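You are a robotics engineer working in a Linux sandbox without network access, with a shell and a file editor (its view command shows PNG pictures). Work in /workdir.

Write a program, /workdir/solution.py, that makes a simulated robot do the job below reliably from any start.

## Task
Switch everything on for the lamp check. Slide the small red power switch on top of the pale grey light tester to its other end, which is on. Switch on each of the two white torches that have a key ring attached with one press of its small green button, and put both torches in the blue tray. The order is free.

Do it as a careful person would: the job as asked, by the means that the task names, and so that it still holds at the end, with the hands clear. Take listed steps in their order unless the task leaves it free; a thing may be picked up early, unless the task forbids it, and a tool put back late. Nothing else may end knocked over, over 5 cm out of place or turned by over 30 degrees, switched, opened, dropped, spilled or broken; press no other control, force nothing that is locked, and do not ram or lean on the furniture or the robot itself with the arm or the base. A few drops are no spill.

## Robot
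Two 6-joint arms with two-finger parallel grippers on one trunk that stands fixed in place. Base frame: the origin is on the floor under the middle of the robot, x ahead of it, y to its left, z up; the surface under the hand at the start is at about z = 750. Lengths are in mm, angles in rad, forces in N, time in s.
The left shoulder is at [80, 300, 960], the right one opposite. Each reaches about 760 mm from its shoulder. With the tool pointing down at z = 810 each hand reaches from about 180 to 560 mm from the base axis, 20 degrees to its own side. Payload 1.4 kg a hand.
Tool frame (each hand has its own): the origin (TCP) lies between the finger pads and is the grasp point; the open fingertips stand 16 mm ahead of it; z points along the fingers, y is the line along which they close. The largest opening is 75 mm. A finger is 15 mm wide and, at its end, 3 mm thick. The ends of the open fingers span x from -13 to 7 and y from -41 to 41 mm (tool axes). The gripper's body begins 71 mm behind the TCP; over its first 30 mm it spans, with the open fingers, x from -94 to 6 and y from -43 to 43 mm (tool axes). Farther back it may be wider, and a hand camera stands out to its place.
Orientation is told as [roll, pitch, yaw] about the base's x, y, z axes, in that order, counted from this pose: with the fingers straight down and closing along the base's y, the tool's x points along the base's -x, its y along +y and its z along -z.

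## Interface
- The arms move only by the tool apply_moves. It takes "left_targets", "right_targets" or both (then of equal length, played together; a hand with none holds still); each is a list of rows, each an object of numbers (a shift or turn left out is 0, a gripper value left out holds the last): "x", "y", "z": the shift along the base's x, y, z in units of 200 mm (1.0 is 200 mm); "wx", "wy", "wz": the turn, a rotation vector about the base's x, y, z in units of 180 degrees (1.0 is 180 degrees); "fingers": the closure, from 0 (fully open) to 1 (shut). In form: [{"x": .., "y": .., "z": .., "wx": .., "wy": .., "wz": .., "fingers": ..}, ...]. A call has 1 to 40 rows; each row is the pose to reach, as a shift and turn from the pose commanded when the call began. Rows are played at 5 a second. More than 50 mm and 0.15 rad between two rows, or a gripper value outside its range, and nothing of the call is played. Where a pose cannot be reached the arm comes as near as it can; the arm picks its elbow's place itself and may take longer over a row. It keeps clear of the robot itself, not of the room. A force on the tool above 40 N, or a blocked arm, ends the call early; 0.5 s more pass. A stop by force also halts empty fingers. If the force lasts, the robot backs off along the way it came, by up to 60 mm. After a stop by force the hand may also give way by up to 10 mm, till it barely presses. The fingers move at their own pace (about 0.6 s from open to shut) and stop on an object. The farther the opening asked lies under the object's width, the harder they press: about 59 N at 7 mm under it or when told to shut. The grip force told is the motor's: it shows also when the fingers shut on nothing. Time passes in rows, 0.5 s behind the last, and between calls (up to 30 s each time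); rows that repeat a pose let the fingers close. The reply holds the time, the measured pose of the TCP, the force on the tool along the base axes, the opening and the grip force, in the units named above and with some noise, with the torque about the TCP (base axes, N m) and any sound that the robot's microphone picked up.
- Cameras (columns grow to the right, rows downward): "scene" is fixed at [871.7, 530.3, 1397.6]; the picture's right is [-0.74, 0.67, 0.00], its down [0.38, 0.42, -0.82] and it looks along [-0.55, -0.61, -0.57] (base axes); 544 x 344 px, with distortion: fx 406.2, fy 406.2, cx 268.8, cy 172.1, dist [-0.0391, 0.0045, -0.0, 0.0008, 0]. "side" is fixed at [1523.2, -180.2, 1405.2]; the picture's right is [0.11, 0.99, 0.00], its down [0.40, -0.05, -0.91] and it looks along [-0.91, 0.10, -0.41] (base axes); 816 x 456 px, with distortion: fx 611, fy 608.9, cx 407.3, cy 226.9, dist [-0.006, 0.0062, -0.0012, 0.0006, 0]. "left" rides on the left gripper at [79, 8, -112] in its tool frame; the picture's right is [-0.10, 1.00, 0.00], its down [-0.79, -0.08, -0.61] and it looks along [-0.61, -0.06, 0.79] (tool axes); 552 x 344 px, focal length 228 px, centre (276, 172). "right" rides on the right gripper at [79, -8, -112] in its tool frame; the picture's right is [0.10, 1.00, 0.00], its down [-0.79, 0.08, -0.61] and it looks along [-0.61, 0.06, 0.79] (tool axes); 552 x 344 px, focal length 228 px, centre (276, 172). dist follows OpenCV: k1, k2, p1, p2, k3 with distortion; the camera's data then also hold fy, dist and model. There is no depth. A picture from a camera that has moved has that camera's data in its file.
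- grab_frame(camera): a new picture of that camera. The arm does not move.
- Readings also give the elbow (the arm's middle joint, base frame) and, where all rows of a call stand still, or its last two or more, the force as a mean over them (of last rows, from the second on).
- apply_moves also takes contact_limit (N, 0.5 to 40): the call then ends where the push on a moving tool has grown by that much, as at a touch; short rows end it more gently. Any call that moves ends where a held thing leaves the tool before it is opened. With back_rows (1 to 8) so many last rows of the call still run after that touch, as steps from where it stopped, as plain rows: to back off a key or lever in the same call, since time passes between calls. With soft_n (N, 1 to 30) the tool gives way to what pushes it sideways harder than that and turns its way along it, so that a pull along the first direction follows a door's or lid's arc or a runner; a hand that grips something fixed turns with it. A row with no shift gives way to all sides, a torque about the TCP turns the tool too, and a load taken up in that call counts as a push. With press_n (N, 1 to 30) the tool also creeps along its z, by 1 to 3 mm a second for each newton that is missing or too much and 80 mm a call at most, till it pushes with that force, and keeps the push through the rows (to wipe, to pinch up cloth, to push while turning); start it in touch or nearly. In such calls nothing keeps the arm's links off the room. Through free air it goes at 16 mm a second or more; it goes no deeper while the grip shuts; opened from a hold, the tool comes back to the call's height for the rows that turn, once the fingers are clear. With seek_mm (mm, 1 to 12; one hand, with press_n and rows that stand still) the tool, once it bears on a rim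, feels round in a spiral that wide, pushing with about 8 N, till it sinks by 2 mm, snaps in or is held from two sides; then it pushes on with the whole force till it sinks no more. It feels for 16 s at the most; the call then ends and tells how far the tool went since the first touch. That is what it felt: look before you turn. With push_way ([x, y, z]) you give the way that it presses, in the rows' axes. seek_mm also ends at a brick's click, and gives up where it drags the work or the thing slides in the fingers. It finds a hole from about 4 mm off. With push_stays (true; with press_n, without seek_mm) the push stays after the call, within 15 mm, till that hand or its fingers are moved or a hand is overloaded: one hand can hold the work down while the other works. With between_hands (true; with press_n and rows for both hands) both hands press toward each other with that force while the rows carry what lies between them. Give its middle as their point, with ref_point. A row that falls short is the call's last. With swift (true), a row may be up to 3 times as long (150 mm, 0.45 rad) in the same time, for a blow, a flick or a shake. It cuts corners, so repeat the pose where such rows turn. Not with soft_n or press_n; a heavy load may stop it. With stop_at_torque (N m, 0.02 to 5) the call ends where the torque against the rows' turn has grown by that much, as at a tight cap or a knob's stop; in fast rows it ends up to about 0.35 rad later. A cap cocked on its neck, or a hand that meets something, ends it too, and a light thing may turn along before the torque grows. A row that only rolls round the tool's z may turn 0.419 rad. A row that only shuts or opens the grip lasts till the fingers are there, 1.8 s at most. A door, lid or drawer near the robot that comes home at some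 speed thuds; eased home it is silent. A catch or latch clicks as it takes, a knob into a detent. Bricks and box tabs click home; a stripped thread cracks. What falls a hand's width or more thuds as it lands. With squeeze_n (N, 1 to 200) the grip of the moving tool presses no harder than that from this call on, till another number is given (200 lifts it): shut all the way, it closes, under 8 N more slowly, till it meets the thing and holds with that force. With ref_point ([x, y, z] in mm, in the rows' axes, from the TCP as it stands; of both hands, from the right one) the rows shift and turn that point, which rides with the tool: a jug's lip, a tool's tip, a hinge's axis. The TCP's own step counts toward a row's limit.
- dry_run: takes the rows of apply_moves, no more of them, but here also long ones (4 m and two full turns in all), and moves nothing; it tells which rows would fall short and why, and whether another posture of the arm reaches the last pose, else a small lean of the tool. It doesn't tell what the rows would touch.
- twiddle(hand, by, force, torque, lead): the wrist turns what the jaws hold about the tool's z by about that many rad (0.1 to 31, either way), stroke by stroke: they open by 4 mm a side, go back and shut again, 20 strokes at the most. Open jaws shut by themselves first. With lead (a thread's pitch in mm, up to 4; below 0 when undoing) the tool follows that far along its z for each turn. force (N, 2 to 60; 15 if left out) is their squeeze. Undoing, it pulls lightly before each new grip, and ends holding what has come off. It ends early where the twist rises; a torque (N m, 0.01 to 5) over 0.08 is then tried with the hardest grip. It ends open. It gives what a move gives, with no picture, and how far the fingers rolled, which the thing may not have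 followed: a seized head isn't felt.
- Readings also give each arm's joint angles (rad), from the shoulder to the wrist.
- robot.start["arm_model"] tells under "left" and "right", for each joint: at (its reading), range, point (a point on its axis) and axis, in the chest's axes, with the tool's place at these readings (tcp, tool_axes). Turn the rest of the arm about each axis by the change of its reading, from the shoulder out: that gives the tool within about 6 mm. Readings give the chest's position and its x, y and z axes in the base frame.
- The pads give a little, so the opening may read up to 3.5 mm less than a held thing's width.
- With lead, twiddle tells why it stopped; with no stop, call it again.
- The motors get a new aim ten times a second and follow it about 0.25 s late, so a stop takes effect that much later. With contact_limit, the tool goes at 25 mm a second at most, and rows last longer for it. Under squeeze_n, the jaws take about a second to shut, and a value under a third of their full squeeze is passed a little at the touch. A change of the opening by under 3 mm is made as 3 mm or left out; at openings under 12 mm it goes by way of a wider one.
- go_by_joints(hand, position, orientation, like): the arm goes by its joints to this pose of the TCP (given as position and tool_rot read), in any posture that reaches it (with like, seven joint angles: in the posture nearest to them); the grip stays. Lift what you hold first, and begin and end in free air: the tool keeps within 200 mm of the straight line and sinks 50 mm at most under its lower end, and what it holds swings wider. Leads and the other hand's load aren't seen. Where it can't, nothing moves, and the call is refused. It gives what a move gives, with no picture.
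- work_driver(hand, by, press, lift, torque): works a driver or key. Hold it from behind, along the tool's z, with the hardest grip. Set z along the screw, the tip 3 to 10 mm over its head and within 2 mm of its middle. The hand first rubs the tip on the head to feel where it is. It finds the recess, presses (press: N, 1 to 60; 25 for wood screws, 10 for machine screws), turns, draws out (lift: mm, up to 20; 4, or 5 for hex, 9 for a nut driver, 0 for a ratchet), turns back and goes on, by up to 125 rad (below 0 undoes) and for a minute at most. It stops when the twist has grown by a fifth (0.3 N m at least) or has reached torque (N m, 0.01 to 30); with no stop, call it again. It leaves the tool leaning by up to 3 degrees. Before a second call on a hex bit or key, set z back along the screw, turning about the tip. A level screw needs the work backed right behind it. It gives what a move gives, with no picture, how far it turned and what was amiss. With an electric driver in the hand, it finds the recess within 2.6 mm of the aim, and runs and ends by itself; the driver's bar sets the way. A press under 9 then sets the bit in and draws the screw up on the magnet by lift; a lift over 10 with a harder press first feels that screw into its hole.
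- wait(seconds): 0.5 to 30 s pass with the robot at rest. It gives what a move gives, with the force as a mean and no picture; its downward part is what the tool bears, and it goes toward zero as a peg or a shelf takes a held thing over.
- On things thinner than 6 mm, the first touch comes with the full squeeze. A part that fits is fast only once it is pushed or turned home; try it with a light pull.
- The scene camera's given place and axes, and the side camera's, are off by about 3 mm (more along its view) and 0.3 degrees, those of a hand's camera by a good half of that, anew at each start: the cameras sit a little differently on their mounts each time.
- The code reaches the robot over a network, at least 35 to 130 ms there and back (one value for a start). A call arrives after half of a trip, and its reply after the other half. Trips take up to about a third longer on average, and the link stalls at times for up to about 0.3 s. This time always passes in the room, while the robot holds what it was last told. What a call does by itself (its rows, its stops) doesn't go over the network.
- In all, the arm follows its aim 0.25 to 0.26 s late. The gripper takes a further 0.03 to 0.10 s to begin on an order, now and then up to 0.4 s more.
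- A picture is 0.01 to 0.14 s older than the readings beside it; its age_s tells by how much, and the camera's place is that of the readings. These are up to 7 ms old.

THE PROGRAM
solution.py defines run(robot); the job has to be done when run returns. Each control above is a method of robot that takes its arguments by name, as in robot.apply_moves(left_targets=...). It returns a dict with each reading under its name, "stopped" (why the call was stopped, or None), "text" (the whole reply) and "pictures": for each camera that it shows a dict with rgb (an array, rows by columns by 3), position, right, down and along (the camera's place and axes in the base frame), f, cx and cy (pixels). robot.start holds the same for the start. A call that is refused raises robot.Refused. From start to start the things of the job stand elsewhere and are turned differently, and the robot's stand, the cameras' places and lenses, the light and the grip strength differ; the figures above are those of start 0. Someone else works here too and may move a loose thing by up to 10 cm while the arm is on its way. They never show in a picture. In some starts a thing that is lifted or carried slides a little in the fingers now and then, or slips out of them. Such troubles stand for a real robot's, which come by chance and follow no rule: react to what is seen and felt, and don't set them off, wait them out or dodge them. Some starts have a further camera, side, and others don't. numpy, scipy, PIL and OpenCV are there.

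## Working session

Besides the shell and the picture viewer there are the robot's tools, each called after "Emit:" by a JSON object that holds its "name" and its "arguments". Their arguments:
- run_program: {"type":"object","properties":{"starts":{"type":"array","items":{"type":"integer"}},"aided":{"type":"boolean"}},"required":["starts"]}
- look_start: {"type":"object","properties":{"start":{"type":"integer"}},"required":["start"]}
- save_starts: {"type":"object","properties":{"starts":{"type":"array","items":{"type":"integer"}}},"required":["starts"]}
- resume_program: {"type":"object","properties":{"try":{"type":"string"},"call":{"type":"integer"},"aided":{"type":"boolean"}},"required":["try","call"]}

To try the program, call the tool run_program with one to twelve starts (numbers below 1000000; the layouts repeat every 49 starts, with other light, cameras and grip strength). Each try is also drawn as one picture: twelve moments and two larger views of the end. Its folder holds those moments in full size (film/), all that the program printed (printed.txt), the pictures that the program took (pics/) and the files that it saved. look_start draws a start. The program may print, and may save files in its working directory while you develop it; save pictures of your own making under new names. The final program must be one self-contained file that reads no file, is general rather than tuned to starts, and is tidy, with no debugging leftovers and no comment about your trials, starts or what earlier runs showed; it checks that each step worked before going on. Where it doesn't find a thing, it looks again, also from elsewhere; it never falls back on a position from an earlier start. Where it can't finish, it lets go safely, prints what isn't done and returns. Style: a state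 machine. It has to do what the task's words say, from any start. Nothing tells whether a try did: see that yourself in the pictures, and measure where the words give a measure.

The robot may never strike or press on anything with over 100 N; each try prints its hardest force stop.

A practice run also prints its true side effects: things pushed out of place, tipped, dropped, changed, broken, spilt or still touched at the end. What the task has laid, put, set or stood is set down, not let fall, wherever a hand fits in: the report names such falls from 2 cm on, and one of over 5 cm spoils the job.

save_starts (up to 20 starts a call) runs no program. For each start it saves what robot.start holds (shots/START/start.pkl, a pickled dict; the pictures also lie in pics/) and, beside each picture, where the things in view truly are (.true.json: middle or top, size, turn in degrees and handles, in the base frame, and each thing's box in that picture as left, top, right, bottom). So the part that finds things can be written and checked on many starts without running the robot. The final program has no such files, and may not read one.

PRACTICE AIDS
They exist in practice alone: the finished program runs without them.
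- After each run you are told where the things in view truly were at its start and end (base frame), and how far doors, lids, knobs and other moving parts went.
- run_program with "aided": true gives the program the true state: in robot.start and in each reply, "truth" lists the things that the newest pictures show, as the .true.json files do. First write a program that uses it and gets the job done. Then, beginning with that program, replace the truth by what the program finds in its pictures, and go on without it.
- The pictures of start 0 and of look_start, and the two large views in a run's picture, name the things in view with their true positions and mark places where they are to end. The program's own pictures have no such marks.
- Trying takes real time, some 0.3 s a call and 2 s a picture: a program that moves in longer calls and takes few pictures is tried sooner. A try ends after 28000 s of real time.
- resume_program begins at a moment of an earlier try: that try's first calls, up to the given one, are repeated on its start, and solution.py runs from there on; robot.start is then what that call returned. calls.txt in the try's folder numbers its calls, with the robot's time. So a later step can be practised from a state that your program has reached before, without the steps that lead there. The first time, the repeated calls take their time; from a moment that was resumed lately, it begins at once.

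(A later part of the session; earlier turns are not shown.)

Emit:
{"name": "run_program", "arguments": {"starts": [22,23,24,25,26,28,29,4917,98009,49006,735000,343002]}}

```text
start 22: the program ran to its end; ended at 283 s after 177 calls; force stops 0; side effects: none; picture: runs/019_start22/film.png
truly, at the start (base frame, mm): tester power slider middle [597.0, 171.0, 817.0], slid to 0.0 (shut 0.0, open 10.0); torch middle [455.0, 24.0, 762.0], turned -72.0 degrees; blue parts tray middle [563.0, -211.0, 770.0], turned -35.0 degrees; torch middle [578.0, 49.0, 762.0], turned 110.0 degrees; light tester middle [540.0, 200.0, 781.0], turned -90.0 degrees; press lever middle [689.0, 462.0, 1002.0], turned to -0.0 degrees (shut 0.0, open 100.0); press ram middle [740.0, 420.0, 910.0], slid to -0.0 (shut 0.0, open 52.0); screw jar middle [610.0, 610.0, 780.0], turned 90.0 degrees; mating upper half middle [720.0, 88.0, 757.0], turned 41.0 degrees; torch middle [690.0, 570.0, 762.0], turned 159.0 degrees; light module middle [731.0, -70.0, 755.0], turned -96.0 degrees; index card middle [660.0, -620.0, 751.0], turned 90.0 degrees; hair tie middle [817.0, -412.0, 811.0], turned 90.0 degrees; microfibre cloth middle [448.0, -713.0, 753.0], its own corners [[556.0, -815.0, 753.0], [551.0, -611.0, 753.0], [345.0, -615.0, 753.0], [350.0, -819.0, 754.0]], 100% lying open; light module middle [770.0, -109.0, 755.0], turned -80.0 degrees; lower shell middle [735.0, 49.0, 757.0], turned 71.0 degrees
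truly, at the end (base frame, mm): tester power slider middle [607.0, 171.0, 817.0], slid to 10.0 (shut 0.0, open 10.0); torch middle [546.0, -246.0, 766.0], turned -174.0 degrees; blue parts tray middle [569.0, -215.0, 770.0], turned -36.0 degrees; torch middle [572.0, -172.0, 766.0], turned 53.0 degrees; light tester middle [540.0, 200.0, 781.0], turned -90.0 degrees; press lever middle [689.0, 462.0, 1002.0], turned to -0.0 degrees (shut 0.0, open 100.0); press ram middle [740.0, 420.0, 910.0], slid to -0.0 (shut 0.0, open 52.0); mating upper half middle [720.0, 88.0, 757.0], turned 41.0 degrees; light module middle [731.0, -70.0, 755.0], turned -96.0 degrees; light module middle [770.0, -109.0, 755.0], turned -80.0 degrees; hair tie middle [817.0, -412.0, 811.0], turned 90.0 degrees; lower shell middle [735.0, 49.0, 757.0], turned 71.0 degrees; index card middle [660.0, -620.0, 751.0], turned 90.0 degrees; microfibre cloth middle [448.0, -713.0, 753.0], its own corners [[556.0, -815.0, 753.0], [551.0, -611.0, 753.0], [345.0, -615.0, 753.0], [350.0, -819.0, 754.0]], 100% lying open; tuck box lid middle [820.0, -420.0, 804.0], turned to -0.0 degrees (shut 0.0, open 150.0)
truly, parts that move: tester power slider slides from 0 (shut) to 10 (open) mm: 0 at the start, 0 to 10 on the way, 10 at the end; press lever turns from 0 (shut) to 100 (open) degrees: -0 at the start, -0 to -0 on the way, -0 at the end; press ram slides from 0 (shut) to 52 (open) mm: -0 at the start, -0 to -0 on the way, -0 at the end; tuck box lid turns from 0 (shut) to 150 (open) degrees: -0 at the start, -0 to -0 on the way, -0 at the end; torch button slides from 0 (shut) to 1 (open) mm: -0 at the start, -0 to 0.6 on the way, -0 at the end
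Done.

start 23: the program ran to its end; ended at 312 s after 192 calls; force stops 0; side effects: none; picture: runs/019_start23/film.png
truly, at the start (base frame, mm): tester power slider middle [497.0, 221.0, 817.0], slid to 0.0 (shut 0.0, open 10.0); torch middle [363.0, 41.0, 762.0], turned -111.0 degrees; blue parts tray middle [297.0, -144.0, 770.0], turned 116.0 degrees; torch middle [553.0, 147.0, 763.0], turned 158.0 degrees; light tester middle [440.0, 250.0, 781.0], turned -90.0 degrees; press ram middle [640.0, 470.0, 910.0], slid to -0.0 (shut 0.0, open 52.0); mating upper half middle [620.0, 137.0, 757.0], turned 42.0 degrees; press lever middle [589.0, 512.0, 1002.0], turned to -0.0 degrees (shut 0.0, open 100.0); hair tie middle [717.0, -362.0, 811.0], turned 90.0 degrees; lower shell middle [635.0, 99.0, 757.0], turned 71.0 degrees; tuck box lid middle [720.0, -370.0, 804.0], turned to -0.0 degrees (shut 0.0, open 150.0); index card middle [560.0, -570.0, 751.0], turned 90.0 degrees; tuck box middle [717.0, -370.0, 777.0], turned 90.0 degrees; mating upper half middle [699.0, 135.0, 755.0], turned 161.0 degrees; mating upper half middle [680.0, 93.0, 757.0], turned -166.0 degrees; light module middle [634.0, 39.0, 757.0], turned -131.0 degrees
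truly, at the end (base frame, mm): tester power slider middle [507.0, 221.0, 817.0], slid to 10.0 (shut 0.0, open 10.0); torch middle [260.0, -159.0, 766.0], turned -60.0 degrees; blue parts tray middle [297.0, -144.0, 770.0], turned 116.0 degrees; torch middle [331.0, -129.0, 767.0], turned 57.0 degrees; light tester middle [440.0, 250.0, 781.0], turned -90.0 degrees; press ram middle [640.0, 470.0, 910.0], slid to -0.0 (shut 0.0, open 52.0); mating upper half middle [620.0, 137.0, 757.0], turned 42.0 degrees; press lever middle [589.0, 512.0, 1002.0], turned to -0.0 degrees (shut 0.0, open 100.0); hair tie middle [717.0, -362.0, 811.0], turned 90.0 degrees; lower shell middle [635.0, 99.0, 757.0], turned 71.0 degrees; tuck box lid middle [720.0, -370.0, 804.0], turned to -0.0 degrees (shut 0.0, open 150.0); index card middle [560.0, -570.0, 751.0], turned 90.0 degrees; tuck box middle [717.0, -370.0, 777.0], turned 90.0 degrees; mating upper half middle [699.0, 135.0, 755.0], turned 161.0 degrees; mating upper half middle [680.0, 93.0, 757.0], turned -166.0 degrees; light module middle [634.0, 39.0, 757.0], turned -131.0 degrees
truly, parts that move: tester power slider slides from 0 (shut) to 10 (open) mm: 0 at the start, 0 to 10 on the way, 10 at the end; press ram slides from 0 (shut) to 52 (open) mm: -0 at the start, -0 to -0 on the way, -0 at the end; press lever turns from 0 (shut) to 100 (open) degrees: -0 at the start, -0 to -0 on the way, -0 at the end; tuck box lid turns from 0 (shut) to 150 (open) degrees: -0 at the start, -0 to -0 on the way, -0 at the end; screwdriver direction slider slides from 0 (shut) to 7 (open) mm: 0 at the start, 0 to 0 on the way, 0 at the end; torch button slides from 0 (shut) to 1 (open) mm: -0 at the start, -0 to -0 on the way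, -0 at the end
Done.

start 24: the program ran to its end; ended at 299 s after 196 calls; force stops 0; side effects: none; picture: runs/019_start24/film.png
truly, at the start (base frame, mm): tester power slider middle [547.0, 221.0, 817.0], slid to 0.0 (shut 0.0, open 10.0); torch middle [399.0, 123.0, 762.0], turned -16.0 degrees; blue parts tray middle [463.0, -200.0, 770.0], turned -81.0 degrees; torch middle [594.0, 135.0, 762.0], turned -49.0 degrees; light tester middle [490.0, 250.0, 781.0], turned -90.0 degrees; press ram middle [690.0, 470.0, 910.0], slid to -0.0 (shut 0.0, open 52.0); mating upper half middle [670.0, 138.0, 757.0], turned 41.0 degrees; index card middle [610.0, -570.0, 751.0], turned 90.0 degrees; lower shell middle [685.0, 99.0, 757.0], turned 71.0 degrees; hair tie middle [767.0, -362.0, 811.0], turned 90.0 degrees; microfibre cloth middle [398.0, -663.0, 753.0], its own corners [[506.0, -765.0, 753.0], [501.0, -561.0, 753.0], [295.0, -565.0, 753.0], [300.0, -769.0, 754.0]], 100% lying open; tuck box lid middle [770.0, -370.0, 804.0], turned to -0.0 degrees (shut 0.0, open 150.0); tuck box middle [767.0, -370.0, 777.0], turned 90.0 degrees; light module middle [684.0, 39.0, 757.0], turned -131.0 degrees; mating upper half middle [749.0, 135.0, 755.0], turned 161.0 degrees; screw jar middle [560.0, 660.0, 780.0], turned 90.0 degrees
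truly, at the end (base frame, mm): tester power slider middle [557.0, 221.0, 817.0], slid to 10.0 (shut 0.0, open 10.0); torch middle [503.0, -218.0, 766.0], turned -20.0 degrees; blue parts tray middle [463.0, -200.0, 770.0], turned -81.0 degrees; torch middle [428.0, -204.0, 766.0], turned 157.0 degrees; light tester middle [490.0, 250.0, 781.0], turned -90.0 degrees; press ram middle [690.0, 470.0, 910.0], slid to -0.0 (shut 0.0, open 52.0); mating upper half middle [670.0, 138.0, 757.0], turned 41.0 degrees; index card middle [610.0, -570.0, 751.0], turned 90.0 degrees; lower shell middle [685.0, 99.0, 757.0], turned 71.0 degrees; hair tie middle [767.0, -362.0, 811.0], turned 90.0 degrees; tuck box lid middle [770.0, -370.0, 804.0], turned to -0.0 degrees (shut 0.0, open 150.0); microfibre cloth middle [398.0, -663.0, 753.0], its own corners [[506.0, -765.0, 753.0], [501.0, -561.0, 753.0], [295.0, -565.0, 753.0], [300.0, -769.0, 754.0]], 100% lying open; tuck box middle [767.0, -370.0, 777.0], turned 90.0 degrees; light module middle [684.0, 39.0, 757.0], turned -131.0 degrees; mating upper half middle [749.0, 135.0, 755.0], turned 161.0 degrees; mating upper half middle [730.0, 93.0, 757.0], turned -166.0 degrees
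truly, parts that move: tester power slider slides from 0 (shut) to 10 (open) mm: 0 at the start, 0 to 10 on the way, 10 at the end; press ram slides from 0 (shut) to 52 (open) mm: -0 at the start, -0 to -0 on the way, -0 at the end; tuck box lid turns from 0 (shut) to 150 (open) degrees: -0 at the start, -0 to -0 on the way, -0 at the end; torch button slides from 0 (shut) to 1 (open) mm: -0 at the start, -0 to -0 on the way, -0 at the end
Done.

start 25: the program ran to its end; ended at 299 s after 183 calls; force stops 0; side effects: none; picture: runs/019_start25/film.png
truly, at the start (base frame, mm): tester power slider middle [547.0, 271.0, 817.0], slid to 0.0 (shut 0.0, open 10.0); torch middle [374.0, 94.0, 762.0], turned -87.0 degrees; blue parts tray middle [450.0, -214.0, 770.0], turned 8.0 degrees; torch middle [572.0, -16.0, 762.0], turned 93.0 degrees; light tester middle [490.0, 300.0, 781.0], turned -90.0 degrees; mating upper half middle [670.0, 188.0, 757.0], turned 41.0 degrees; index card middle [610.0, -520.0, 751.0], turned 90.0 degrees; microfibre cloth middle [398.0, -613.0, 753.0], its own corners [[506.0, -715.0, 753.0], [501.0, -511.0, 753.0], [295.0, -515.0, 753.0], [300.0, -719.0, 754.0]], 100% lying open; lower shell middle [685.0, 149.0, 757.0], turned 71.0 degrees; press ram middle [690.0, 520.0, 910.0], slid to -0.0 (shut 0.0, open 52.0); press lever middle [639.0, 562.0, 1002.0], turned to -0.0 degrees (shut 0.0, open 100.0); light module middle [684.0, 89.0, 757.0], turned -131.0 degrees; tuck box lid middle [770.0, -320.0, 804.0], turned to -0.0 degrees (shut 0.0, open 150.0); tuck box middle [767.0, -320.0, 777.0], turned 90.0 degrees; mating upper half middle [730.0, 143.0, 757.0], turned -166.0 degrees; mating upper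 half middle [749.0, 185.0, 755.0], turned 161.0 degrees
truly, at the end (base frame, mm): tester power slider middle [557.0, 271.0, 817.0], slid to 9.5 (shut 0.0, open 10.0); torch middle [453.0, -250.0, 766.0], turned -128.0 degrees; blue parts tray middle [450.0, -214.0, 770.0], turned 8.0 degrees; torch middle [445.0, -179.0, 766.0], turned 83.0 degrees; light tester middle [490.0, 300.0, 781.0], turned -90.0 degrees; mating upper half middle [670.0, 188.0, 757.0], turned 41.0 degrees; index card middle [610.0, -520.0, 751.0], turned 90.0 degrees; microfibre cloth middle [398.0, -613.0, 753.0], its own corners [[506.0, -715.0, 753.0], [501.0, -511.0, 753.0], [295.0, -515.0, 753.0], [300.0, -719.0, 754.0]], 100% lying open; lower shell middle [685.0, 149.0, 757.0], turned 71.0 degrees; press ram middle [690.0, 520.0, 910.0], slid to -0.0 (shut 0.0, open 52.0); press lever middle [639.0, 562.0, 1002.0], turned to -0.0 degrees (shut 0.0, open 100.0); light module middle [684.0, 89.0, 757.0], turned -131.0 degrees; tuck box lid middle [770.0, -320.0, 804.0], turned to -0.0 degrees (shut 0.0, open 150.0); tuck box middle [767.0, -320.0, 777.0], turned 90.0 degrees; mating upper half middle [730.0, 143.0, 757.0], turned -166.0 degrees; mating upper half middle [749.0, 185.0, 755.0], turned 161.0 degrees
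truly, parts that move: tester power slider slides from 0 (shut) to 10 (open) mm: 0 at the start, 0 to 10 on the way, 9.5 at the end; press ram slides from 0 (shut) to 52 (open) mm: -0 at the start, -0 to -0 on the way, -0 at the end; press lever turns from 0 (shut) to 100 (open) degrees: -0 at the start, -0 to -0 on the way, -0 at the end; tuck box lid turns from 0 (shut) to 150 (open) degrees: -0 at the start, -0 to -0 on the way, -0 at the end; torch button slides from 0 (shut) to 1 (open) mm: -0 at the start, -0 to -0 on the way, -0 at the end
Done.

start 26: the program ran to its end; ended at 345 s after 212 calls; force stops 0; side effects: none; picture: runs/019_start26/film.png
truly, at the start (base frame, mm): tester power slider middle [547.0, 271.0, 817.0], slid to 0.0 (shut 0.0, open 10.0); torch button middle [377.0, 19.0, 764.0], slid to -0.0 (shut 0.0, open 1.0); torch middle [372.0, 8.0, 762.0], turned 123.0 degrees; blue parts tray middle [505.0, -190.0, 770.0], turned -7.0 degrees; torch middle [507.0, 48.0, 762.0], turned 58.0 degrees; light tester middle [490.0, 300.0, 781.0], turned -90.0 degrees; mating upper half middle [670.0, 188.0, 757.0], turned 41.0 degrees; index card middle [610.0, -520.0, 751.0], turned 90.0 degrees; microfibre cloth middle [398.0, -613.0, 753.0], its own corners [[506.0, -715.0, 753.0], [501.0, -511.0, 753.0], [295.0, -515.0, 753.0], [300.0, -719.0, 754.0]], 100% lying open; lower shell middle [685.0, 149.0, 757.0], turned 71.0 degrees; press ram middle [690.0, 520.0, 910.0], slid to -0.0 (shut 0.0, open 52.0); press lever middle [639.0, 562.0, 1002.0], turned to -0.0 degrees (shut 0.0, open 100.0); hair tie middle [767.0, -312.0, 811.0], turned 90.0 degrees; light module middle [684.0, 89.0, 757.0], turned -131.0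 degrees; tuck box lid middle [770.0, -320.0, 804.0], turned to -0.0 degrees (shut 0.0, open 150.0); mating upper half middle [730.0, 143.0, 757.0], turned -166.0 degrees
truly, at the end (base frame, mm): tester power slider middle [557.0, 271.0, 817.0], slid to 10.0 (shut 0.0, open 10.0); torch middle [421.0, -185.0, 766.0], turned 35.0 degrees; blue parts tray middle [416.0, -219.0, 770.0], turned -8.0 degrees; torch middle [434.0, -259.0, 768.0], turned -68.0 degrees; light tester middle [490.0, 300.0, 781.0], turned -90.0 degrees; mating upper half middle [670.0, 188.0, 757.0], turned 41.0 degrees; index card middle [610.0, -520.0, 751.0], turned 90.0 degrees; microfibre cloth middle [398.0, -613.0, 753.0], its own corners [[506.0, -715.0, 753.0], [501.0, -511.0, 753.0], [295.0, -515.0, 753.0], [300.0, -719.0, 754.0]], 100% lying open; lower shell middle [685.0, 149.0, 757.0], turned 71.0 degrees; press ram middle [690.0, 520.0, 910.0], slid to -0.0 (shut 0.0, open 52.0); press lever middle [639.0, 562.0, 1002.0], turned to -0.0 degrees (shut 0.0, open 100.0); light module middle [684.0, 89.0, 757.0], turned -131.0 degrees; hair tie middle [767.0, -312.0, 811.0], turned 90.0 degrees; tuck box lid middle [770.0, -320.0, 804.0], turned to -0.0 degrees (shut 0.0, open 150.0); mating upper half middle [730.0, 143.0, 757.0], turned -166.0 degrees; mating upper half middle [749.0, 185.0, 755.0], turned 161.0 degrees
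truly, parts that move: tester power slider slides from 0 (shut) to 10 (open) mm: 0 at the start, 0 to 10 on the way, 10 at the end; torch button slides from 0 (shut) to 1 (open) mm: -0 at the start, -0 to -0 on the way, -0 at the end; press ram slides from 0 (shut) to 52 (open) mm: -0 at the start, -0 to -0 on the way, -0 at the end; press lever turns from 0 (shut) to 100 (open) degrees: -0 at the start, -0 to -0 on the way, -0 at the end; tuck box lid turns from 0 (shut) to 150 (open) degrees: -0 at the start, -0 to -0 on the way, -0 at the end; screwdriver direction slider slides from 0 (shut) to 7 (open) mm: 0 at the start, 0 to 0 on the way, 0 at the end
Trouble: the tray is not where it was
Done.

start 28: the program ran to its end; ended at 997 s after 679 calls; force stops 0; side effects: none; picture: runs/019_start28/film.png
truly, at the start (base frame, mm): tester power slider middle [547.0, 171.0, 817.0], slid to 0.0 (shut 0.0, open 10.0); torch middle [389.0, -4.0, 762.0], turned -103.0 degrees; blue parts tray middle [493.0, -180.0, 770.0], turned 168.0 degrees; torch middle [515.0, 30.0, 762.0], turned 88.0 degrees; light tester middle [490.0, 200.0, 781.0], turned -90.0 degrees; press lever middle [639.0, 462.0, 1002.0], turned to -0.0 degrees (shut 0.0, open 100.0); press ram middle [690.0, 420.0, 910.0], slid to -0.0 (shut 0.0, open 52.0); mating upper half middle [670.0, 88.0, 757.0], turned 41.0 degrees; screw jar middle [560.0, 610.0, 780.0], turned 90.0 degrees; torch middle [640.0, 570.0, 762.0], turned 159.0 degrees; light module middle [681.0, -70.0, 755.0], turned -96.0 degrees; hair tie middle [767.0, -412.0, 811.0], turned 90.0 degrees; steel parts dish middle [400.0, 670.0, 767.0], turned 90.0 degrees; light module middle [720.0, -109.0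, 755.0], turned -80.0 degrees; tuck box lid middle [770.0, -420.0, 804.0], turned to -0.0 degrees (shut 0.0, open 150.0); lower shell middle [685.0, 49.0, 757.0], turned 71.0 degrees
truly, at the end (base frame, mm): tester power slider middle [557.0, 171.0, 817.0], slid to 9.7 (shut 0.0, open 10.0); torch middle [501.0, -144.0, 766.0], turned 123.0 degrees; blue parts tray middle [493.0, -180.0, 770.0], turned 168.0 degrees; torch middle [355.0, 2.0, 763.0], turned -1.0 degrees; light tester middle [490.0, 200.0, 781.0], turned -90.0 degrees; press lever middle [639.0, 462.0, 1002.0], turned to -0.0 degrees (shut 0.0, open 100.0); press ram middle [690.0, 420.0, 910.0], slid to -0.0 (shut 0.0, open 52.0); screw jar middle [560.0, 610.0, 780.0], turned 90.0 degrees; mating upper half middle [670.0, 88.0, 757.0], turned 41.0 degrees; light module middle [681.0, -70.0, 755.0], turned -96.0 degrees; hair tie middle [767.0, -412.0, 811.0], turned 90.0 degrees; light module middle [720.0, -109.0, 755.0], turned -80.0 degrees; torch middle [640.0, 570.0, 762.0], turned 159.0 degrees; tuck box lid middle [770.0, -420.0, 804.0], turned to -0.0 degrees (shut 0.0, open 150.0); steel parts dish middle [400.0, 670.0, 767.0], turned 90.0 degrees; tuck box middle [767.0, -420.0, 777.0], turned 90.0 degrees
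truly, parts that move: tester power slider slides from 0 (shut) to 10 (open) mm: 0 at the start, 0 to 10 on the way, 9.7 at the end; press lever turns from 0 (shut) to 100 (open) degrees: -0 at the start, -0 to -0 on the way, -0 at the end; press ram slides from 0 (shut) to 52 (open) mm: -0 at the start, -0 to -0 on the way, -0 at the end; tuck box lid turns from 0 (shut) to 150 (open) degrees: -0 at the start, -0 to -0 on the way, -0 at the end; screwdriver direction slider slides from 0 (shut) to 7 (open) mm: 0 at the start, 0 to 0 on the way, 0 at the end; torch button slides from 0 (shut) to 1 (open) mm: -0 at the start, -0 to -0 on the way, -0 at the end
Trouble: the torch is not where it was
Trouble: the hand did not get into its place
Trouble: the hand did not get into its place
Trouble: the hand did not get into its place
Trouble: the torch is not where it was
Trouble: the hand did not get into its place
Trouble: the hand did not get into its place
Trouble: the hand did not get into its place
Trouble: the hand did not get into its place
Trouble: the torch is not where it was
Not done: 1 of the torches not in the tray

start 29: the program ran to its end; ended at 304 s after 184 calls; force stops 0; side effects: none; picture: runs/019_start29/film.png
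truly, at the start (base frame, mm): tester power slider middle [597.0, 171.0, 817.0], slid to 0.0 (shut 0.0, open 10.0); torch middle [429.0, -102.0, 762.0], turned 95.0 degrees; blue parts tray middle [467.0, -291.0, 770.0], turned 1.0 degrees; torch middle [595.0, 4.0, 762.0], turned -103.0 degrees; light tester middle [540.0, 200.0, 781.0], turned -90.0 degrees; press lever middle [689.0, 462.0, 1002.0], turned to -0.0 degrees (shut 0.0, open 100.0); press ram middle [740.0, 420.0, 910.0], slid to -0.0 (shut 0.0, open 52.0); screw jar middle [610.0, 610.0, 780.0], turned 90.0 degrees; steel parts dish middle [450.0, 670.0, 767.0], turned 90.0 degrees; mating upper half middle [720.0, 88.0, 757.0], turned 41.0 degrees; torch middle [690.0, 570.0, 762.0], turned 159.0 degrees; light module middle [731.0, -70.0, 755.0], turned -96.0 degrees; index card middle [660.0, -620.0, 751.0], turned 90.0 degrees; hair tie middle [817.0, -412.0, 811.0], turned 90.0 degrees; microfibre cloth middle [448.0, -713.0, 753.0], its own corners [[556.0, -815.0, 753.0], [551.0, -611.0, 753.0], [345.0, -615.0, 753.0], [350.0, -819.0, 754.0]], 100% lying open; light module middle [770.0, -109.0, 755.0], turned -80.0 degrees
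truly, at the end (base frame, mm): tester power slider middle [608.0, 171.0, 817.0], slid to 10.0 (shut 0.0, open 10.0); torch middle [465.0, -326.0, 766.0], turned -90.0 degrees; blue parts tray middle [467.0, -291.0, 770.0], turned 1.0 degrees; torch middle [445.0, -246.0, 766.0], turned 136.0 degrees; light tester middle [541.0, 200.0, 781.0], turned -90.0 degrees; press lever middle [689.0, 462.0, 1002.0], turned to -0.0 degrees (shut 0.0, open 100.0); press ram middle [740.0, 420.0, 910.0], slid to -0.0 (shut 0.0, open 52.0); screw jar middle [610.0, 610.0, 780.0], turned 90.0 degrees; steel parts dish middle [450.0, 670.0, 767.0], turned 90.0 degrees; mating upper half middle [720.0, 88.0, 757.0], turned 41.0 degrees; torch middle [690.0, 570.0, 762.0], turned 159.0 degrees; light module middle [731.0, -70.0, 755.0], turned -96.0 degrees; hair tie middle [817.0, -412.0, 811.0], turned 90.0 degrees; light module middle [770.0, -109.0, 755.0], turned -80.0 degrees; index card middle [660.0, -620.0, 751.0], turned 90.0 degrees; lower shell middle [735.0, 49.0, 757.0], turned 71.0 degrees
truly, parts that move: tester power slider slides from 0 (shut) to 10 (open) mm: 0 at the start, 0 to 10 on the way, 10 at the end; press lever turns from 0 (shut) to 100 (open) degrees: -0 at the start, -0 to -0 on the way, -0 at the end; press ram slides from 0 (shut) to 52 (open) mm: -0 at the start, -0 to -0 on the way, -0 at the end; tuck box lid turns from 0 (shut) to 150 (open) degrees: -0 at the start, -0 to -0 on the way, -0 at the end; screwdriver direction slider slides from 0 (shut) to 7 (open) mm: 0 at the start, 0 to 0 on the way, 0 at the end; torch button slides from 0 (shut) to 1 (open) mm: -0 at the start, -0 to 0.5 on the way, -0 at the end
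Done.

start 4917: the program ran to its end; ended at 369 s after 234 calls; force stops 0; side effects: none; picture: runs/019_start4917/film.png
truly, at the start (base frame, mm): tester power slider middle [547.0, 221.0, 817.0], slid to 0.0 (shut 0.0, open 10.0); torch middle [459.0, 50.0, 762.0], turned -165.0 degrees; blue parts tray middle [427.0, -326.0, 770.0], turned -142.0 degrees; torch middle [599.0, 150.0, 762.0], turned -66.0 degrees; light tester middle [490.0, 250.0, 781.0], turned -90.0 degrees; press ram middle [690.0, 470.0, 910.0], slid to -0.0 (shut 0.0, open 52.0); press lever middle [639.0, 512.0, 1002.0], turned to -0.0 degrees (shut 0.0, open 100.0); mating upper half middle [670.0, 138.0, 757.0], turned 41.0 degrees; index card middle [610.0, -570.0, 751.0], turned 90.0 degrees; hair tie middle [767.0, -362.0, 811.0], turned 90.0 degrees; lower shell middle [685.0, 99.0, 757.0], turned 71.0 degrees; microfibre cloth middle [398.0, -663.0, 753.0], its own corners [[506.0, -765.0, 753.0], [501.0, -561.0, 753.0], [295.0, -565.0, 753.0], [300.0, -769.0, 754.0]], 100% lying open; tuck box lid middle [770.0, -370.0, 804.0], turned to -0.0 degrees (shut 0.0, open 150.0); tuck box middle [767.0, -370.0, 777.0], turned 90.0 degrees; screw jar middle [560.0, 660.0, 780.0], turned 90.0 degrees; light module middle [684.0, 39.0, 757.0], turned -131.0 degrees
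truly, at the end (base frame, mm): tester power slider middle [557.0, 221.0, 817.0], slid to 10.0 (shut 0.0, open 10.0); torch middle [403.0, -297.0, 766.0], turned 83.0 degrees; blue parts tray middle [427.0, -326.0, 770.0], turned -142.0 degrees; torch middle [432.0, -368.0, 766.0], turned -143.0 degrees; light tester middle [490.0, 250.0, 781.0], turned -90.0 degrees; press ram middle [690.0, 470.0, 910.0], slid to -0.0 (shut 0.0, open 52.0); press lever middle [639.0, 512.0, 1002.0], turned to -0.0 degrees (shut 0.0, open 100.0); mating upper half middle [670.0, 138.0, 757.0], turned 41.0 degrees; index card middle [610.0, -570.0, 751.0], turned 90.0 degrees; hair tie middle [767.0, -362.0, 811.0], turned 90.0 degrees; lower shell middle [685.0, 99.0, 757.0], turned 71.0 degrees; microfibre cloth middle [398.0, -663.0, 753.0], its own corners [[506.0, -765.0, 753.0], [501.0, -561.0, 753.0], [295.0, -565.0, 753.0], [300.0, -769.0, 754.0]], 100% lying open; tuck box lid middle [770.0, -370.0, 804.0], turned to -0.0 degrees (shut 0.0, open 150.0); tuck box middle [767.0, -370.0, 777.0], turned 90.0 degrees; screw jar middle [560.0, 660.0, 780.0], turned 90.0 degrees; light module middle [684.0, 39.0, 757.0], turned -131.0 degrees
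truly, parts that move: tester power slider slides from 0 (shut) to 10 (open) mm: 0 at the start, 0 to 10 on the way, 10 at the end; press ram slides from 0 (shut) to 52 (open) mm: -0 at the start, -0 to -0 on the way, -0 at the end; press lever turns from 0 (shut) to 100 (open) degrees: -0 at the start, -0 to -0 on the way, -0 at the end; tuck box lid turns from 0 (shut) to 150 (open) degrees: -0 at the start, -0 to -0 on the way, -0 at the end; torch button slides from 0 (shut) to 1 (open) mm: -0 at the start, -0 to -0 on the way, -0 at the end
Done.

start 98009: the program ran to its end; ended at 280 s after 178 calls; force stops 0; side effects: none; picture: runs/019_start98009/film.png
truly, at the start (base frame, mm): tester power slider middle [597.0, 271.0, 817.0], slid to 0.0 (shut 0.0, open 10.0); torch middle [470.0, 118.0, 762.0], turned -135.0 degrees; blue parts tray middle [487.0, -79.0, 770.0], turned -79.0 degrees; torch middle [663.0, 129.0, 762.0], turned 9.0 degrees; light tester middle [540.0, 300.0, 781.0], turned -90.0 degrees; microfibre cloth middle [448.0, -613.0, 753.0], its own corners [[556.0, -715.0, 753.0], [551.0, -511.0, 753.0], [345.0, -515.0, 753.0], [350.0, -719.0, 754.0]], 100% lying open; mating upper half middle [720.0, 188.0, 757.0], turned 41.0 degrees; index card middle [660.0, -520.0, 751.0], turned 90.0 degrees; lower shell middle [735.0, 149.0, 757.0], turned 71.0 degrees; press ram middle [740.0, 520.0, 910.0], slid to -0.0 (shut 0.0, open 52.0); press lever middle [689.0, 562.0, 1002.0], turned to -0.0 degrees (shut 0.0, open 100.0); light module middle [734.0, 89.0, 757.0], turned -131.0 degrees; hair tie middle [817.0, -312.0, 811.0], turned 90.0 degrees; tuck box lid middle [820.0, -320.0, 804.0], turned to -0.0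 degrees (shut 0.0, open 150.0); mating upper half middle [780.0, 143.0, 757.0], turned -166.0 degrees; tuck box middle [817.0, -320.0, 777.0], turned 90.0 degrees
truly, at the end (base frame, mm): tester power slider middle [607.0, 271.0, 817.0], slid to 10.0 (shut 0.0, open 10.0); torch button middle [451.0, -74.0, 768.0], slid to -0.0 (shut 0.0, open 1.0); torch middle [451.0, -87.0, 766.0], turned 145.0 degrees; blue parts tray middle [487.0, -79.0, 770.0], turned -79.0 degrees; torch middle [520.0, -74.0, 766.0], turned 12.0 degrees; light tester middle [540.0, 300.0, 781.0], turned -90.0 degrees; microfibre cloth middle [448.0, -613.0, 753.0], its own corners [[556.0, -715.0, 753.0], [551.0, -511.0, 753.0], [345.0, -515.0, 753.0], [350.0, -719.0, 754.0]], 100% lying open; mating upper half middle [720.0, 188.0, 757.0], turned 41.0 degrees; index card middle [660.0, -520.0, 751.0], turned 90.0 degrees; lower shell middle [735.0, 149.0, 757.0], turned 71.0 degrees; press ram middle [740.0, 520.0, 910.0], slid to -0.0 (shut 0.0, open 52.0); press lever middle [689.0, 562.0, 1002.0], turned to -0.0 degrees (shut 0.0, open 100.0); light module middle [734.0, 89.0, 757.0], turned -131.0 degrees; hair tie middle [817.0, -312.0, 811.0], turned 90.0 degrees; tuck box lid middle [820.0, -320.0, 804.0], turned to -0.0 degrees (shut 0.0, open 150.0); mating upper half middle [780.0, 143.0, 757.0], turned -166.0 degrees
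truly, parts that move: tester power slider slides from 0 (shut) to 10 (open) mm: 0 at the start, 0 to 10 on the way, 10 at the end; press ram slides from 0 (shut) to 52 (open) mm: -0 at the start, -0 to -0 on the way, -0 at the end; press lever turns from 0 (shut) to 100 (open) degrees: -0 at the start, -0 to -0 on the way, -0 at the end; tuck box lid turns from 0 (shut) to 150 (open) degrees: -0 at the start, -0 to -0 on the way, -0 at the end; screwdriver direction slider slides from 0 (shut) to 7 (open) mm: 0 at the start, 0 to 0 on the way, 0 at the end; torch button slides from 0 (shut) to 1 (open) mm: -0 at the start, -0 to -0 on the way, -0 at the end
Done.

start 49006: the program ran to its end; ended at 543 s after 313 calls; force stops 0; side effects: none; picture: runs/019_start49006/film.png
truly, at the start (base frame, mm): tester power slider middle [597.0, 271.0, 817.0], slid to 0.0 (shut 0.0, open 10.0); torch middle [459.0, 136.0, 762.0], turned 95.0 degrees; blue parts tray middle [560.0, -134.0, 770.0], turned -120.0 degrees; torch middle [606.0, 153.0, 762.0], turned 114.0 degrees; light tester middle [540.0, 300.0, 781.0], turned -90.0 degrees; microfibre cloth middle [448.0, -613.0, 753.0], its own corners [[556.0, -715.0, 753.0], [551.0, -511.0, 753.0], [345.0, -515.0, 753.0], [350.0, -719.0, 754.0]], 100% lying open; mating upper half middle [720.0, 188.0, 757.0], turned 41.0 degrees; index card middle [660.0, -520.0, 751.0], turned 90.0 degrees; lower shell middle [735.0, 149.0, 757.0], turned 71.0 degrees; press ram middle [740.0, 520.0, 910.0], slid to -0.0 (shut 0.0, open 52.0); press lever middle [689.0, 562.0, 1002.0], turned to -0.0 degrees (shut 0.0, open 100.0); light module middle [734.0, 89.0, 757.0], turned -131.0 degrees; hair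 tie middle [817.0, -312.0, 811.0], turned 90.0 degrees; tuck box lid middle [820.0, -320.0, 804.0], turned to -0.0 degrees (shut 0.0, open 150.0); mating upper half middle [780.0, 143.0, 757.0], turned -166.0 degrees; tuck box middle [817.0, -320.0, 777.0], turned 90.0 degrees
truly, at the end (base frame, mm): tester power slider middle [607.0, 271.0, 817.0], slid to 9.9 (shut 0.0, open 10.0); torch middle [532.0, -116.0, 767.0], turned 90.0 degrees; blue parts tray middle [560.0, -134.0, 770.0], turned -120.0 degrees; torch middle [412.0, 44.0, 762.0], turned 132.0 degrees; light tester middle [540.0, 300.0, 781.0], turned -90.0 degrees; microfibre cloth middle [448.0, -613.0, 753.0], its own corners [[556.0, -715.0, 753.0], [551.0, -511.0, 753.0], [345.0, -515.0, 753.0], [350.0, -719.0, 754.0]], 100% lying open; mating upper half middle [720.0, 188.0, 757.0], turned 41.0 degrees; lower shell middle [735.0, 149.0, 757.0], turned 71.0 degrees; index card middle [660.0, -520.0, 751.0], turned 90.0 degrees; press ram middle [740.0, 520.0, 910.0], slid to -0.0 (shut 0.0, open 52.0); press lever middle [689.0, 562.0, 1002.0], turned to -0.0 degrees (shut 0.0, open 100.0); light module middle [734.0, 89.0, 757.0], turned -131.0 degrees; mating upper half middle [780.0, 143.0, 757.0], turned -166.0 degrees; mating upper half middle [799.0, 185.0, 755.0], turned 161.0 degrees; light module middle [731.0, 30.0, 755.0], turned -96.0 degrees; light module middle [766.0, 73.0, 757.0], turned -106.0 degrees
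truly, parts that move: tester power slider slides from 0 (shut) to 10 (open) mm: 0 at the start, 0 to 9.9 on the way, 9.9 at the end; press ram slides from 0 (shut) to 52 (open) mm: -0 at the start, -0 to -0 on the way, -0 at the end; press lever turns from 0 (shut) to 100 (open) degrees: -0 at the start, -0 to -0 on the way, -0 at the end; tuck box lid turns from 0 (shut) to 150 (open) degrees: -0 at the start, -0 to -0 on the way, -0 at the end; screwdriver direction slider slides from 0 (shut) to 7 (open) mm: 0 at the start, 0 to 0 on the way, 0 at the end; torch button slides from 0 (shut) to 1 (open) mm: -0 at the start, -0 to 0.8 on the way, -0 at the end
Trouble: the torch is not where it was
Trouble: the tray is not where it was
Trouble: the torch is not where it was
Not done: 2 of the torches not found

start 735000: the program ran to its end; ended at 332 s after 209 calls; force stops 0; side effects: none; picture: runs/019_start735000/film.png
truly, at the start (base frame, mm): tester power slider middle [547.0, 221.0, 817.0], slid to 0.0 (shut 0.0, open 10.0); torch middle [423.0, 75.0, 762.0], turned 155.0 degrees; blue parts tray middle [383.0, -273.0, 770.0], turned 144.0 degrees; torch middle [645.0, 35.0, 762.0], turned -41.0 degrees; light tester middle [490.0, 250.0, 781.0], turned -90.0 degrees; press ram middle [690.0, 470.0, 910.0], slid to -0.0 (shut 0.0, open 52.0); press lever middle [639.0, 512.0, 1002.0], turned to -0.0 degrees (shut 0.0, open 100.0); mating upper half middle [670.0, 138.0, 757.0], turned 41.0 degrees; index card middle [610.0, -570.0, 751.0], turned 90.0 degrees; lower shell middle [685.0, 99.0, 757.0], turned 71.0 degrees; hair tie middle [767.0, -362.0, 811.0], turned 90.0 degrees; tuck box lid middle [770.0, -370.0,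 804.0], turned to -0.0 degrees (shut 0.0, open 150.0); microfibre cloth middle [398.0, -663.0, 753.0], its own corners [[506.0, -765.0, 753.0], [501.0, -561.0, 753.0], [295.0, -565.0, 753.0], [300.0, -769.0, 754.0]], 100% lying open; tuck box middle [767.0, -370.0, 777.0], turned 90.0 degrees; screw jar middle [560.0, 660.0, 780.0], turned 90.0 degrees; light module middle [685.0, 40.0, 757.0], turned -131.0 degrees
truly, at the end (base frame, mm): tester power slider middle [557.0, 221.0, 817.0], slid to 10.0 (shut 0.0, open 10.0); torch middle [362.0, -301.0, 766.0], turned -85.0 degrees; blue parts tray middle [386.0, -272.0, 770.0], turned 144.0 degrees; torch middle [405.0, -243.0, 766.0], turned 130.0 degrees; light tester middle [490.0, 250.0, 781.0], turned -90.0 degrees; press ram middle [690.0, 470.0, 910.0], slid to -0.0 (shut 0.0, open 52.0); press lever middle [639.0, 512.0, 1002.0], turned to -0.0 degrees (shut 0.0, open 100.0); mating upper half middle [670.0, 138.0, 757.0], turned 41.0 degrees; lower shell middle [685.0, 99.0, 757.0], turned 71.0 degrees; index card middle [610.0, -570.0, 751.0], turned 90.0 degrees; hair tie middle [767.0, -362.0, 811.0], turned 90.0 degrees; tuck box lid middle [770.0, -370.0, 804.0], turned to -0.0 degrees (shut 0.0, open 150.0); microfibre cloth middle [398.0, -663.0, 753.0], its own corners [[506.0, -765.0, 753.0], [501.0, -561.0, 753.0], [295.0, -565.0, 753.0], [300.0, -769.0, 754.0]], 100% lying open; tuck box middle [767.0, -370.0, 777.0], turned 90.0 degrees; light module middle [685.0, 40.0, 757.0], turned -131.0 degrees; mating upper half middle [749.0, 135.0, 755.0], turned 161.0 degrees
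truly, parts that move: tester power slider slides from 0 (shut) to 10 (open) mm: 0 at the start, 0 to 10 on the way, 10 at the end; press ram slides from 0 (shut) to 52 (open) mm: -0 at the start, -0 to -0 on the way, -0 at the end; press lever turns from 0 (shut) to 100 (open) degrees: -0 at the start, -0 to -0 on the way, -0 at the end; tuck box lid turns from 0 (shut) to 150 (open) degrees: -0 at the start, -0 to -0 on the way, -0 at the end; torch button slides from 0 (shut) to 1 (open) mm: -0 at the start, -0 to -0 on the way, -0 at the end
Done.

start 343002: the program ran to its end; ended at 362 s after 225 calls; force stops 0; side effects: none; picture: runs/019_start343002/film.png
truly, at the start (base frame, mm): tester power slider middle [547.0, 171.0, 817.0], slid to 0.0 (shut 0.0, open 10.0); torch middle [510.0, -7.0, 762.0], turned -67.0 degrees; blue parts tray middle [498.0, -299.0, 770.0], turned 90.0 degrees; torch middle [651.0, -103.0, 762.0], turned -110.0 degrees; light tester middle [490.0, 200.0, 781.0], turned -90.0 degrees; press lever middle [639.0, 462.0, 1002.0], turned to -0.0 degrees (shut 0.0, open 100.0); press ram middle [690.0, 420.0, 910.0], slid to -0.0 (shut 0.0, open 52.0); screw jar middle [560.0, 610.0, 780.0], turned 90.0 degrees; mating upper half middle [670.0, 88.0, 757.0], turned 41.0 degrees; torch middle [640.0, 570.0, 762.0], turned 159.0 degrees; hair tie middle [767.0, -412.0, 811.0], turned 90.0 degrees; steel parts dish middle [400.0, 670.0, 767.0], turned 90.0 degrees; light module middle [683.0, -70.0, 755.0], turned -92.0 degrees; light module middle [720.0, -109.0, 755.0], turned -80.0 degrees; tuck box lid middle [770.0, -420.0, 804.0], turned to -0.0 degrees (shut 0.0, open 150.0); lower shell middle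 [685.0, 49.0, 757.0], turned 71.0 degrees
truly, at the end (base frame, mm): tester power slider middle [557.0, 171.0, 817.0], slid to 10.0 (shut 0.0, open 10.0); torch middle [459.0, -299.0, 766.0], turned 120.0 degrees; blue parts tray middle [499.0, -298.0, 770.0], turned 90.0 degrees; torch middle [535.0, -299.0, 766.0], turned 180.0 degrees; light tester middle [490.0, 200.0, 781.0], turned -90.0 degrees; press lever middle [639.0, 462.0, 1002.0], turned to -0.0 degrees (shut 0.0, open 100.0); press ram middle [690.0, 420.0, 910.0], slid to -0.0 (shut 0.0, open 52.0); steel parts dish middle [400.0, 670.0, 767.0], turned 90.0 degrees; hair tie middle [767.0, -412.0, 811.0], turned 90.0 degrees; mating upper half middle [670.0, 88.0, 757.0], turned 41.0 degrees; light module middle [684.0, -69.0, 755.0], turned -90.0 degrees; light module middle [720.0, -109.0, 755.0], turned -80.0 degrees; tuck box lid middle [770.0, -420.0, 804.0], turned to -0.0 degrees (shut 0.0, open 150.0); index card middle [610.0, -620.0, 751.0], turned 90.0 degrees; tuck box middle [767.0, -420.0, 777.0], turned 90.0 degrees; light module middle [777.0, -157.0, 757.0], turned -17.0 degrees
truly, parts that move: tester power slider slides from 0 (shut) to 10 (open) mm: 0 at the start, 0 to 10 on the way, 10 at the end; press lever turns from 0 (shut) to 100 (open) degrees: -0 at the start, -0 to -0 on the way, -0 at the end; press ram slides from 0 (shut) to 52 (open) mm: -0 at the start, -0 to -0 on the way, -0 at the end; tuck box lid turns from 0 (shut) to 150 (open) degrees: -0 at the start, -0 to -0 on the way, -0 at the end; torch button slides from 0 (shut) to 1 (open) mm: -0 at the start, -0 to -0 on the way, -0 at the end
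Done.
```

```bash
cd /workdir && head -1 runs/019_start26/dbg.txt; for r in 26 49006; do echo == $r; sed 's/array//g' runs/019_start$r/dbg.txt | grep -vE 'bear|gone|chart|tester |miss|choose' | cut -c1-190 | tail -n +2 | head -75; done
```

```text
/workdir/runs/019_start26
== 26
      cand [371.   7. 750.] 124 0.68 0.91 False
      cand [505.  48. 750.] 58 0.67 0.95 False
[0] survey
      cand [372.   7. 750.] 122 0.72 1.0 True
      cand [506.  48. 750.] 57 0.69 1.0 True
    [(([489. , 299.1, 750. ]), -0.4), (([ 504.3, -189.6,  750. ]), -97.3), (([371.6,   7.1, 750. ]), 122.3), (([506.1,  48.3, 750. ]), 57.4)] [False, False]
[32] slide
   plan press right [ 8.  0. -0.] ease 0.26
   sight [371.   8. 750.] 122.6 fit 0.96 contrast 0.79 ring 0.94 slot 0.3 glow 1.17 True 46
[88] press
   sight [371.1   7.8 750. ] 122.8 fit 0.96 contrast 0.84 ring 1.0 slot 0.3 glow 1.23 True 50
   sight [371.2   7.9 750. ] 123.1 fit 0.94 contrast 0.79 ring 0.96 slot 0.3 glow 1.46 True 57
   sight [371.1   7.8 750. ] 123.0 fit 0.94 contrast 0.8 ring 0.95 slot 0.29 glow 1.5 True 64
   >> 65 apply_moves ['heard: click']
   pressed 28.8 7.5
   sight [370.7   6.7 750. ] 120.2 fit 0.92 contrast 0.81 ring 0.94 slot 0.27 glow 2.78 True 67
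   plan pick right [-0.  0. 10.] ease 0.3
   sight [370.7   6.8 750. ] 120.5 fit 0.94 contrast 0.71 ring 1.0 slot 0.37 glow 1.37 True 71
[119] pick
   sight [370.7   6.8 750. ] 120.0 fit 0.95 contrast 0.64 ring 1.0 slot 0.35 glow 3.33 True 76
   sight [370.6   6.9 750. ] 120.2 fit 0.84 contrast 0.5 ring 1.0 slot 0.29 glow 1.25 True 83
   gripped 31.0 17.3
   gauge [0.4 1.7 0. ] -1.5 0.91 True 85
[135] carry
   to [ 508.9 -153.8  754. ] -7 0.95
   tray None [ 486. -155.  868.] True 88
Trouble: the tray is not where it was
[143] recover
   lowered [2.3 1.8 2. ] 31.0
[167] survey
      cand [506.  48. 750.] 57 0.71 1.0 True
      cand [374.  13. 750.] 118 0.69 1.0 True
    [(([488.8, 299.3, 750. ]), -0.5), (([ 415.5, -218.9,  750. ]), -98.2), (([506.1,  48.5, 750. ]), 57.2), (([374. ,  13.2, 750. ]), 117.8)] [False, True]
   plan pick right [-0.  0. 10.] ease 0.3
   sight [373.5  14.2 750. ] 119.0 fit 0.97 contrast 0.65 ring 1.0 slot 0.39 glow 1.2 True 120
[204] pick
   sight [373.5  14.  750. ] 118.5 fit 0.98 contrast 0.63 ring 0.93 slot 0.31 glow 3.36 True 125
   sight [373.4  14.1 750. ] 118.6 fit 0.85 contrast 0.52 ring 0.85 slot 0.25 glow 1.48 True 132
   gripped 31.0 17.1
   gauge [ 0. -0.  0.] 0.1 0.89 True 134
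[221] carry
   to [ 420.6 -183.2  754. ] 37 0.95
   tray (([ 415. , -218.6,  750. ]), -98.3, 0.84, ([0.91, 0.43])) [ 407. -196.  863.] True 136
   gauge [0.7 0.5 0. ] -0.7 0.88 True 138
[231] set_down
   lowered [-0.4  0.3  0.7] 31.0
   sight [ 420.1 -183.8  754. ] 34.9 fit 0.97 contrast 0.74 ring -0.04 slot 0.35 glow 2.2 True 145
   plan press left [ 8.  0. -0.] ease 0.09
   sight [505.8  47.8 750. ] 57.7 fit 0.94 contrast 0.79 ring 0.97 slot 0.48 glow 1.02 True 149
[249] press
   sight [505.7  47.7 750. ] 57.5 fit 0.92 contrast 0.82 ring 0.91 slot 0.43 glow 1.16 True 153
   sight [505.8  47.6 750. ] 57.5 fit 0.94 contrast 0.67 ring 0.88 slot 0.4 glow 1.24 True 158
   >> 159 apply_moves ['heard: click']
   pressed 29.4 4.2
   sight [505.4  47.2 750. ] 55.8 fit 0.87 contrast 0.67 ring 0.98 slot 0.39 glow 2.78 True 161
   plan pick right [-0.  0. 27.] ease 0.3
   sight [505.6  47.6 750. ] 55.5 fit 0.97 contrast 0.8 ring 0.95 slot 0.35 glow 1.0 True 166
[277] pick
   sight [505.6  47.6 750. ] 55.5 fit 0.97 contrast 0.64 ring 0.92 slot 0.34 glow 1.92 True 171
   sight [505.6  47.6 750. ] 55.5 fit 0.97 contrast 0.34 ring 0.89 slot 0.22 glow 2.07 True 178
   gripped 31.0 17.8
   gauge [0. 0. 0.] 0.0 0.97 True 180
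[294] carry
   to [ 431.6 -257.4  754. ] -68 0.95
   tray (([ 415., -219.,  750.]), -98.1, 0.81, ([0.83, 0.45])) [ 418. -231.  861.] True 183
   gauge [0. 0. 0.] 0.0 0.0 True 185
[304] set_down
   lowered [2.3 2.4 1.9] 31.0
   sight [ 435.9 -260.8  754. ] -68.3 fit 0.93 contrast 0.8 ring 0.18 slot 0.33 glow 1.0 True 197
[319] survey
      cand [ 422. -185.  750.] 35 0.58 0.09 True
      cand [ 438. -260.  750.] -69 0.55 0.1 True
    [(([488.8, 299.1, 750. ]), -0.4), (([ 414.7, -218.9,  750. ]), 81.8), (([ 421.8, -184.8,  754. ]), 35.0), (([ 438.1, -259.6,  754. ]), -68.6)] [True, True]
[344] finish
Done.
== 49006
      cand [457. 136. 750.] 95 0.68 1.0 False
      cand [604. 153. 750.] 113 0.67 0.91 False
[0] survey
      cand [458. 137. 750.] 95 0.61 1.0 True
      cand [606. 154. 750.] 113 0.48 0.97 True
    [(([539.2, 301.6, 750. ]), -1.8), (([ 558.8, -134.7,  750. ]), 150.0), (([458.4, 137.1, 750. ]), 94.7), (([605.8, 153.6, 750. ]), 113.0)] [False, False]
[33] slide
   plan press right [ 8.  0. 15.] ease 0.3
Trouble: the torch is not where it was
[93] recover
[96] survey
      cand [458. 137. 750.] 95 0.63 1.0 True
      cand [606. 153. 750.] 114 0.45 0.9 True
    [(([539.2, 301.1, 750. ]), -1.5), (([ 558.7, -134.6,  750. ]), -30.1), (([458.4, 136.9, 750. ]), 94.8), (([605.8, 153.5, 750. ]), 113.7)] [False, False]
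   plan press right [ 8.  0. 15.] ease 0.3
   sight [458.3 136.4 750. ] 94.5 fit 0.97 contrast 0.84 ring 0.99 slot 0.34 glow 1.08 True 66
   plan pick left [180.   0.  10.] ease 0.3
   sight [458.2 136.3 750. ] 94.1 fit 1.0 contrast 0.82 ring 1.0 slot 0.32 glow 1.11 True 69
[143] pick
   sight [458.2 136.3 750. ] 94.1 fit 0.95 contrast 0.79 ring 1.0 slot 0.22 glow 1.2 True 73
   sight [458.  136.3 750. ] 94.0 fit 0.98 contrast 0.73 ring 1.0 slot 0.23 glow 1.33 True 80
   gripped 30.9 18.5
   gauge [0.  0.4 0. ] -0.4 0.96 True 82
[158] carry
   to [400. 100. 750.] 60 0.28
   gauge [-0.1 -0.1  0. ] 0.3 0.98 True 85
[163] set_down
   lowered [ 0.2 -0.6  0. ] 30.9
   sight [400.6 100.3 750. ] 59.6 fit 0.98 contrast 0.77 ring 0.51 slot 0.31 glow 1.13 True 95
   plan press left [ 8.  0. -0.] ease 0.3
   sight [400.8 100.5 750. ] 59.8 fit 0.98 contrast 0.83 ring 1.0 slot 0.44 glow 1.03 True 99
[185] press
   sight [400.8 100.4 750. ] 59.8 fit 0.93 contrast 0.8 ring 1.0 slot 0.45 glow 1.12 True 104
   sight [400.8 100.4 750. ] 59.7 fit 0.88 contrast 0.63 ring 0.89 slot 0.45 glow 1.28 True 111
   >> 112 apply_moves ['heard: click']
   pressed 28.6 7.2
   sight [399.5 100.2 750. ] 57.0 fit 0.93 contrast 0.64 ring 0.95 slot 0.4 glow 2.66 True 114
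   plan pick right [-0.  0. 10.] ease 0.3
   sight [399.5 100.2 750. ] 56.9 fit 0.93 contrast 0.78 ring 0.93 slot 0.39 glow 1.0 True 119
[215] pick
   sight [399.6 100.3 750. ] 56.9 fit 0.93 contrast 0.67 ring 1.0 slot 0.31 glow 3.33 True 124
   sight [399.6 100.3 750. ] 56.9 fit 0.84 contrast 0.32 ring 0.96 slot 0.22 glow 1.21 True 131
   gripped 30.9 19.9
   gauge [ 1.  -0.5  0. ] 0.6 0.83 True 133
[232] carry
   to [ 527.6 -116.5  754. ] 90 0.95
   tray (([ 559.2, -134.2,  750. ]), -29.8, 0.8, ([0.92, 0.51])) [ 514. -124.  856.] True 135
   gauge [-0.3  0.2  0. ] -0.0 0.92 True 137
[241] set_down
   lowered [1.5 0.4 1. ] 30.9
   sight [ 530.7 -116.4  754. ] 89.6 fit 0.98 contrast 0.8 ring 0.14 slot 0.3 glow 2.6 True 146
   plan pick left [180.  10.  20.] ease 0.3
   sight [605.3 152.3 750. ] 113.5 fit 0.98 contrast 0.77 ring 1.0 slot 0.33 glow 0.94 True 150
[263] pick
   sight [605.3 152.3 750. ] 113.7 fit 0.99 contrast 0.65 ring 1.0 slot 0.3 glow 0.95 True 155
   sight [605.2 152.5 750. ] 113.8 fit 0.92 contrast 0.52 ring 0.41 slot 0.29 glow 1.1 True 162
   gripped 30.8 19.1
   gauge [-1.   1.6  0. ] -1.3 1.0 True 164
[278] carry
   to [400.  50. 750.] 135 0.24
   gauge [-0.1  0.2  0. ] 0.4 0.9 True 167
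[285] set_down
   lowered [ 0.5  0.1 -0.6] 30.8
   sight [400.6  51.8 750. ] 134.4 fit 0.99 contrast 0.62 ring 0.9 slot 0.28 glow 0.95 True 176
   plan press right [ 8.  0. -0.] ease 0.28
   sight [400.3  52.  750. ] 134.5 fit 1.0 contrast 0.84 ring 0.93 slot 0.31 glow 1.16 True 181
[308] press
   sight [400.3  52.1 750. ] 134.5 fit 0.98 contrast 0.88 ring 0.71 slot 0.3 glow 1.2 True 185
   sight [400.2  52.  750. ] 134.5 fit 0.97 contrast 0.81 ring 0.6 slot 0.28 glow 1.38 True 192
   sight [400.3  52.1 750. ] 134.5 fit 0.98 contrast 0.82 ring 0.64 slot 0.27 glow 1.39 True 197
   >> 198 apply_moves ['heard: click']
   pressed 28.9 7.9
   sight [400.8  51.8 750. ] 131.4 fit 1.0 contrast 0.83 ring 0.92 slot 0.25 glow 2.78 True 200
   plan pick right [-0.  0. 20.] ease 0.3
   sight [400.9  51.9 750. ] 131.5 fit 0.99 contrast 0.82 ring 0.96 slot 0.33 glow 1.07 True 204
```

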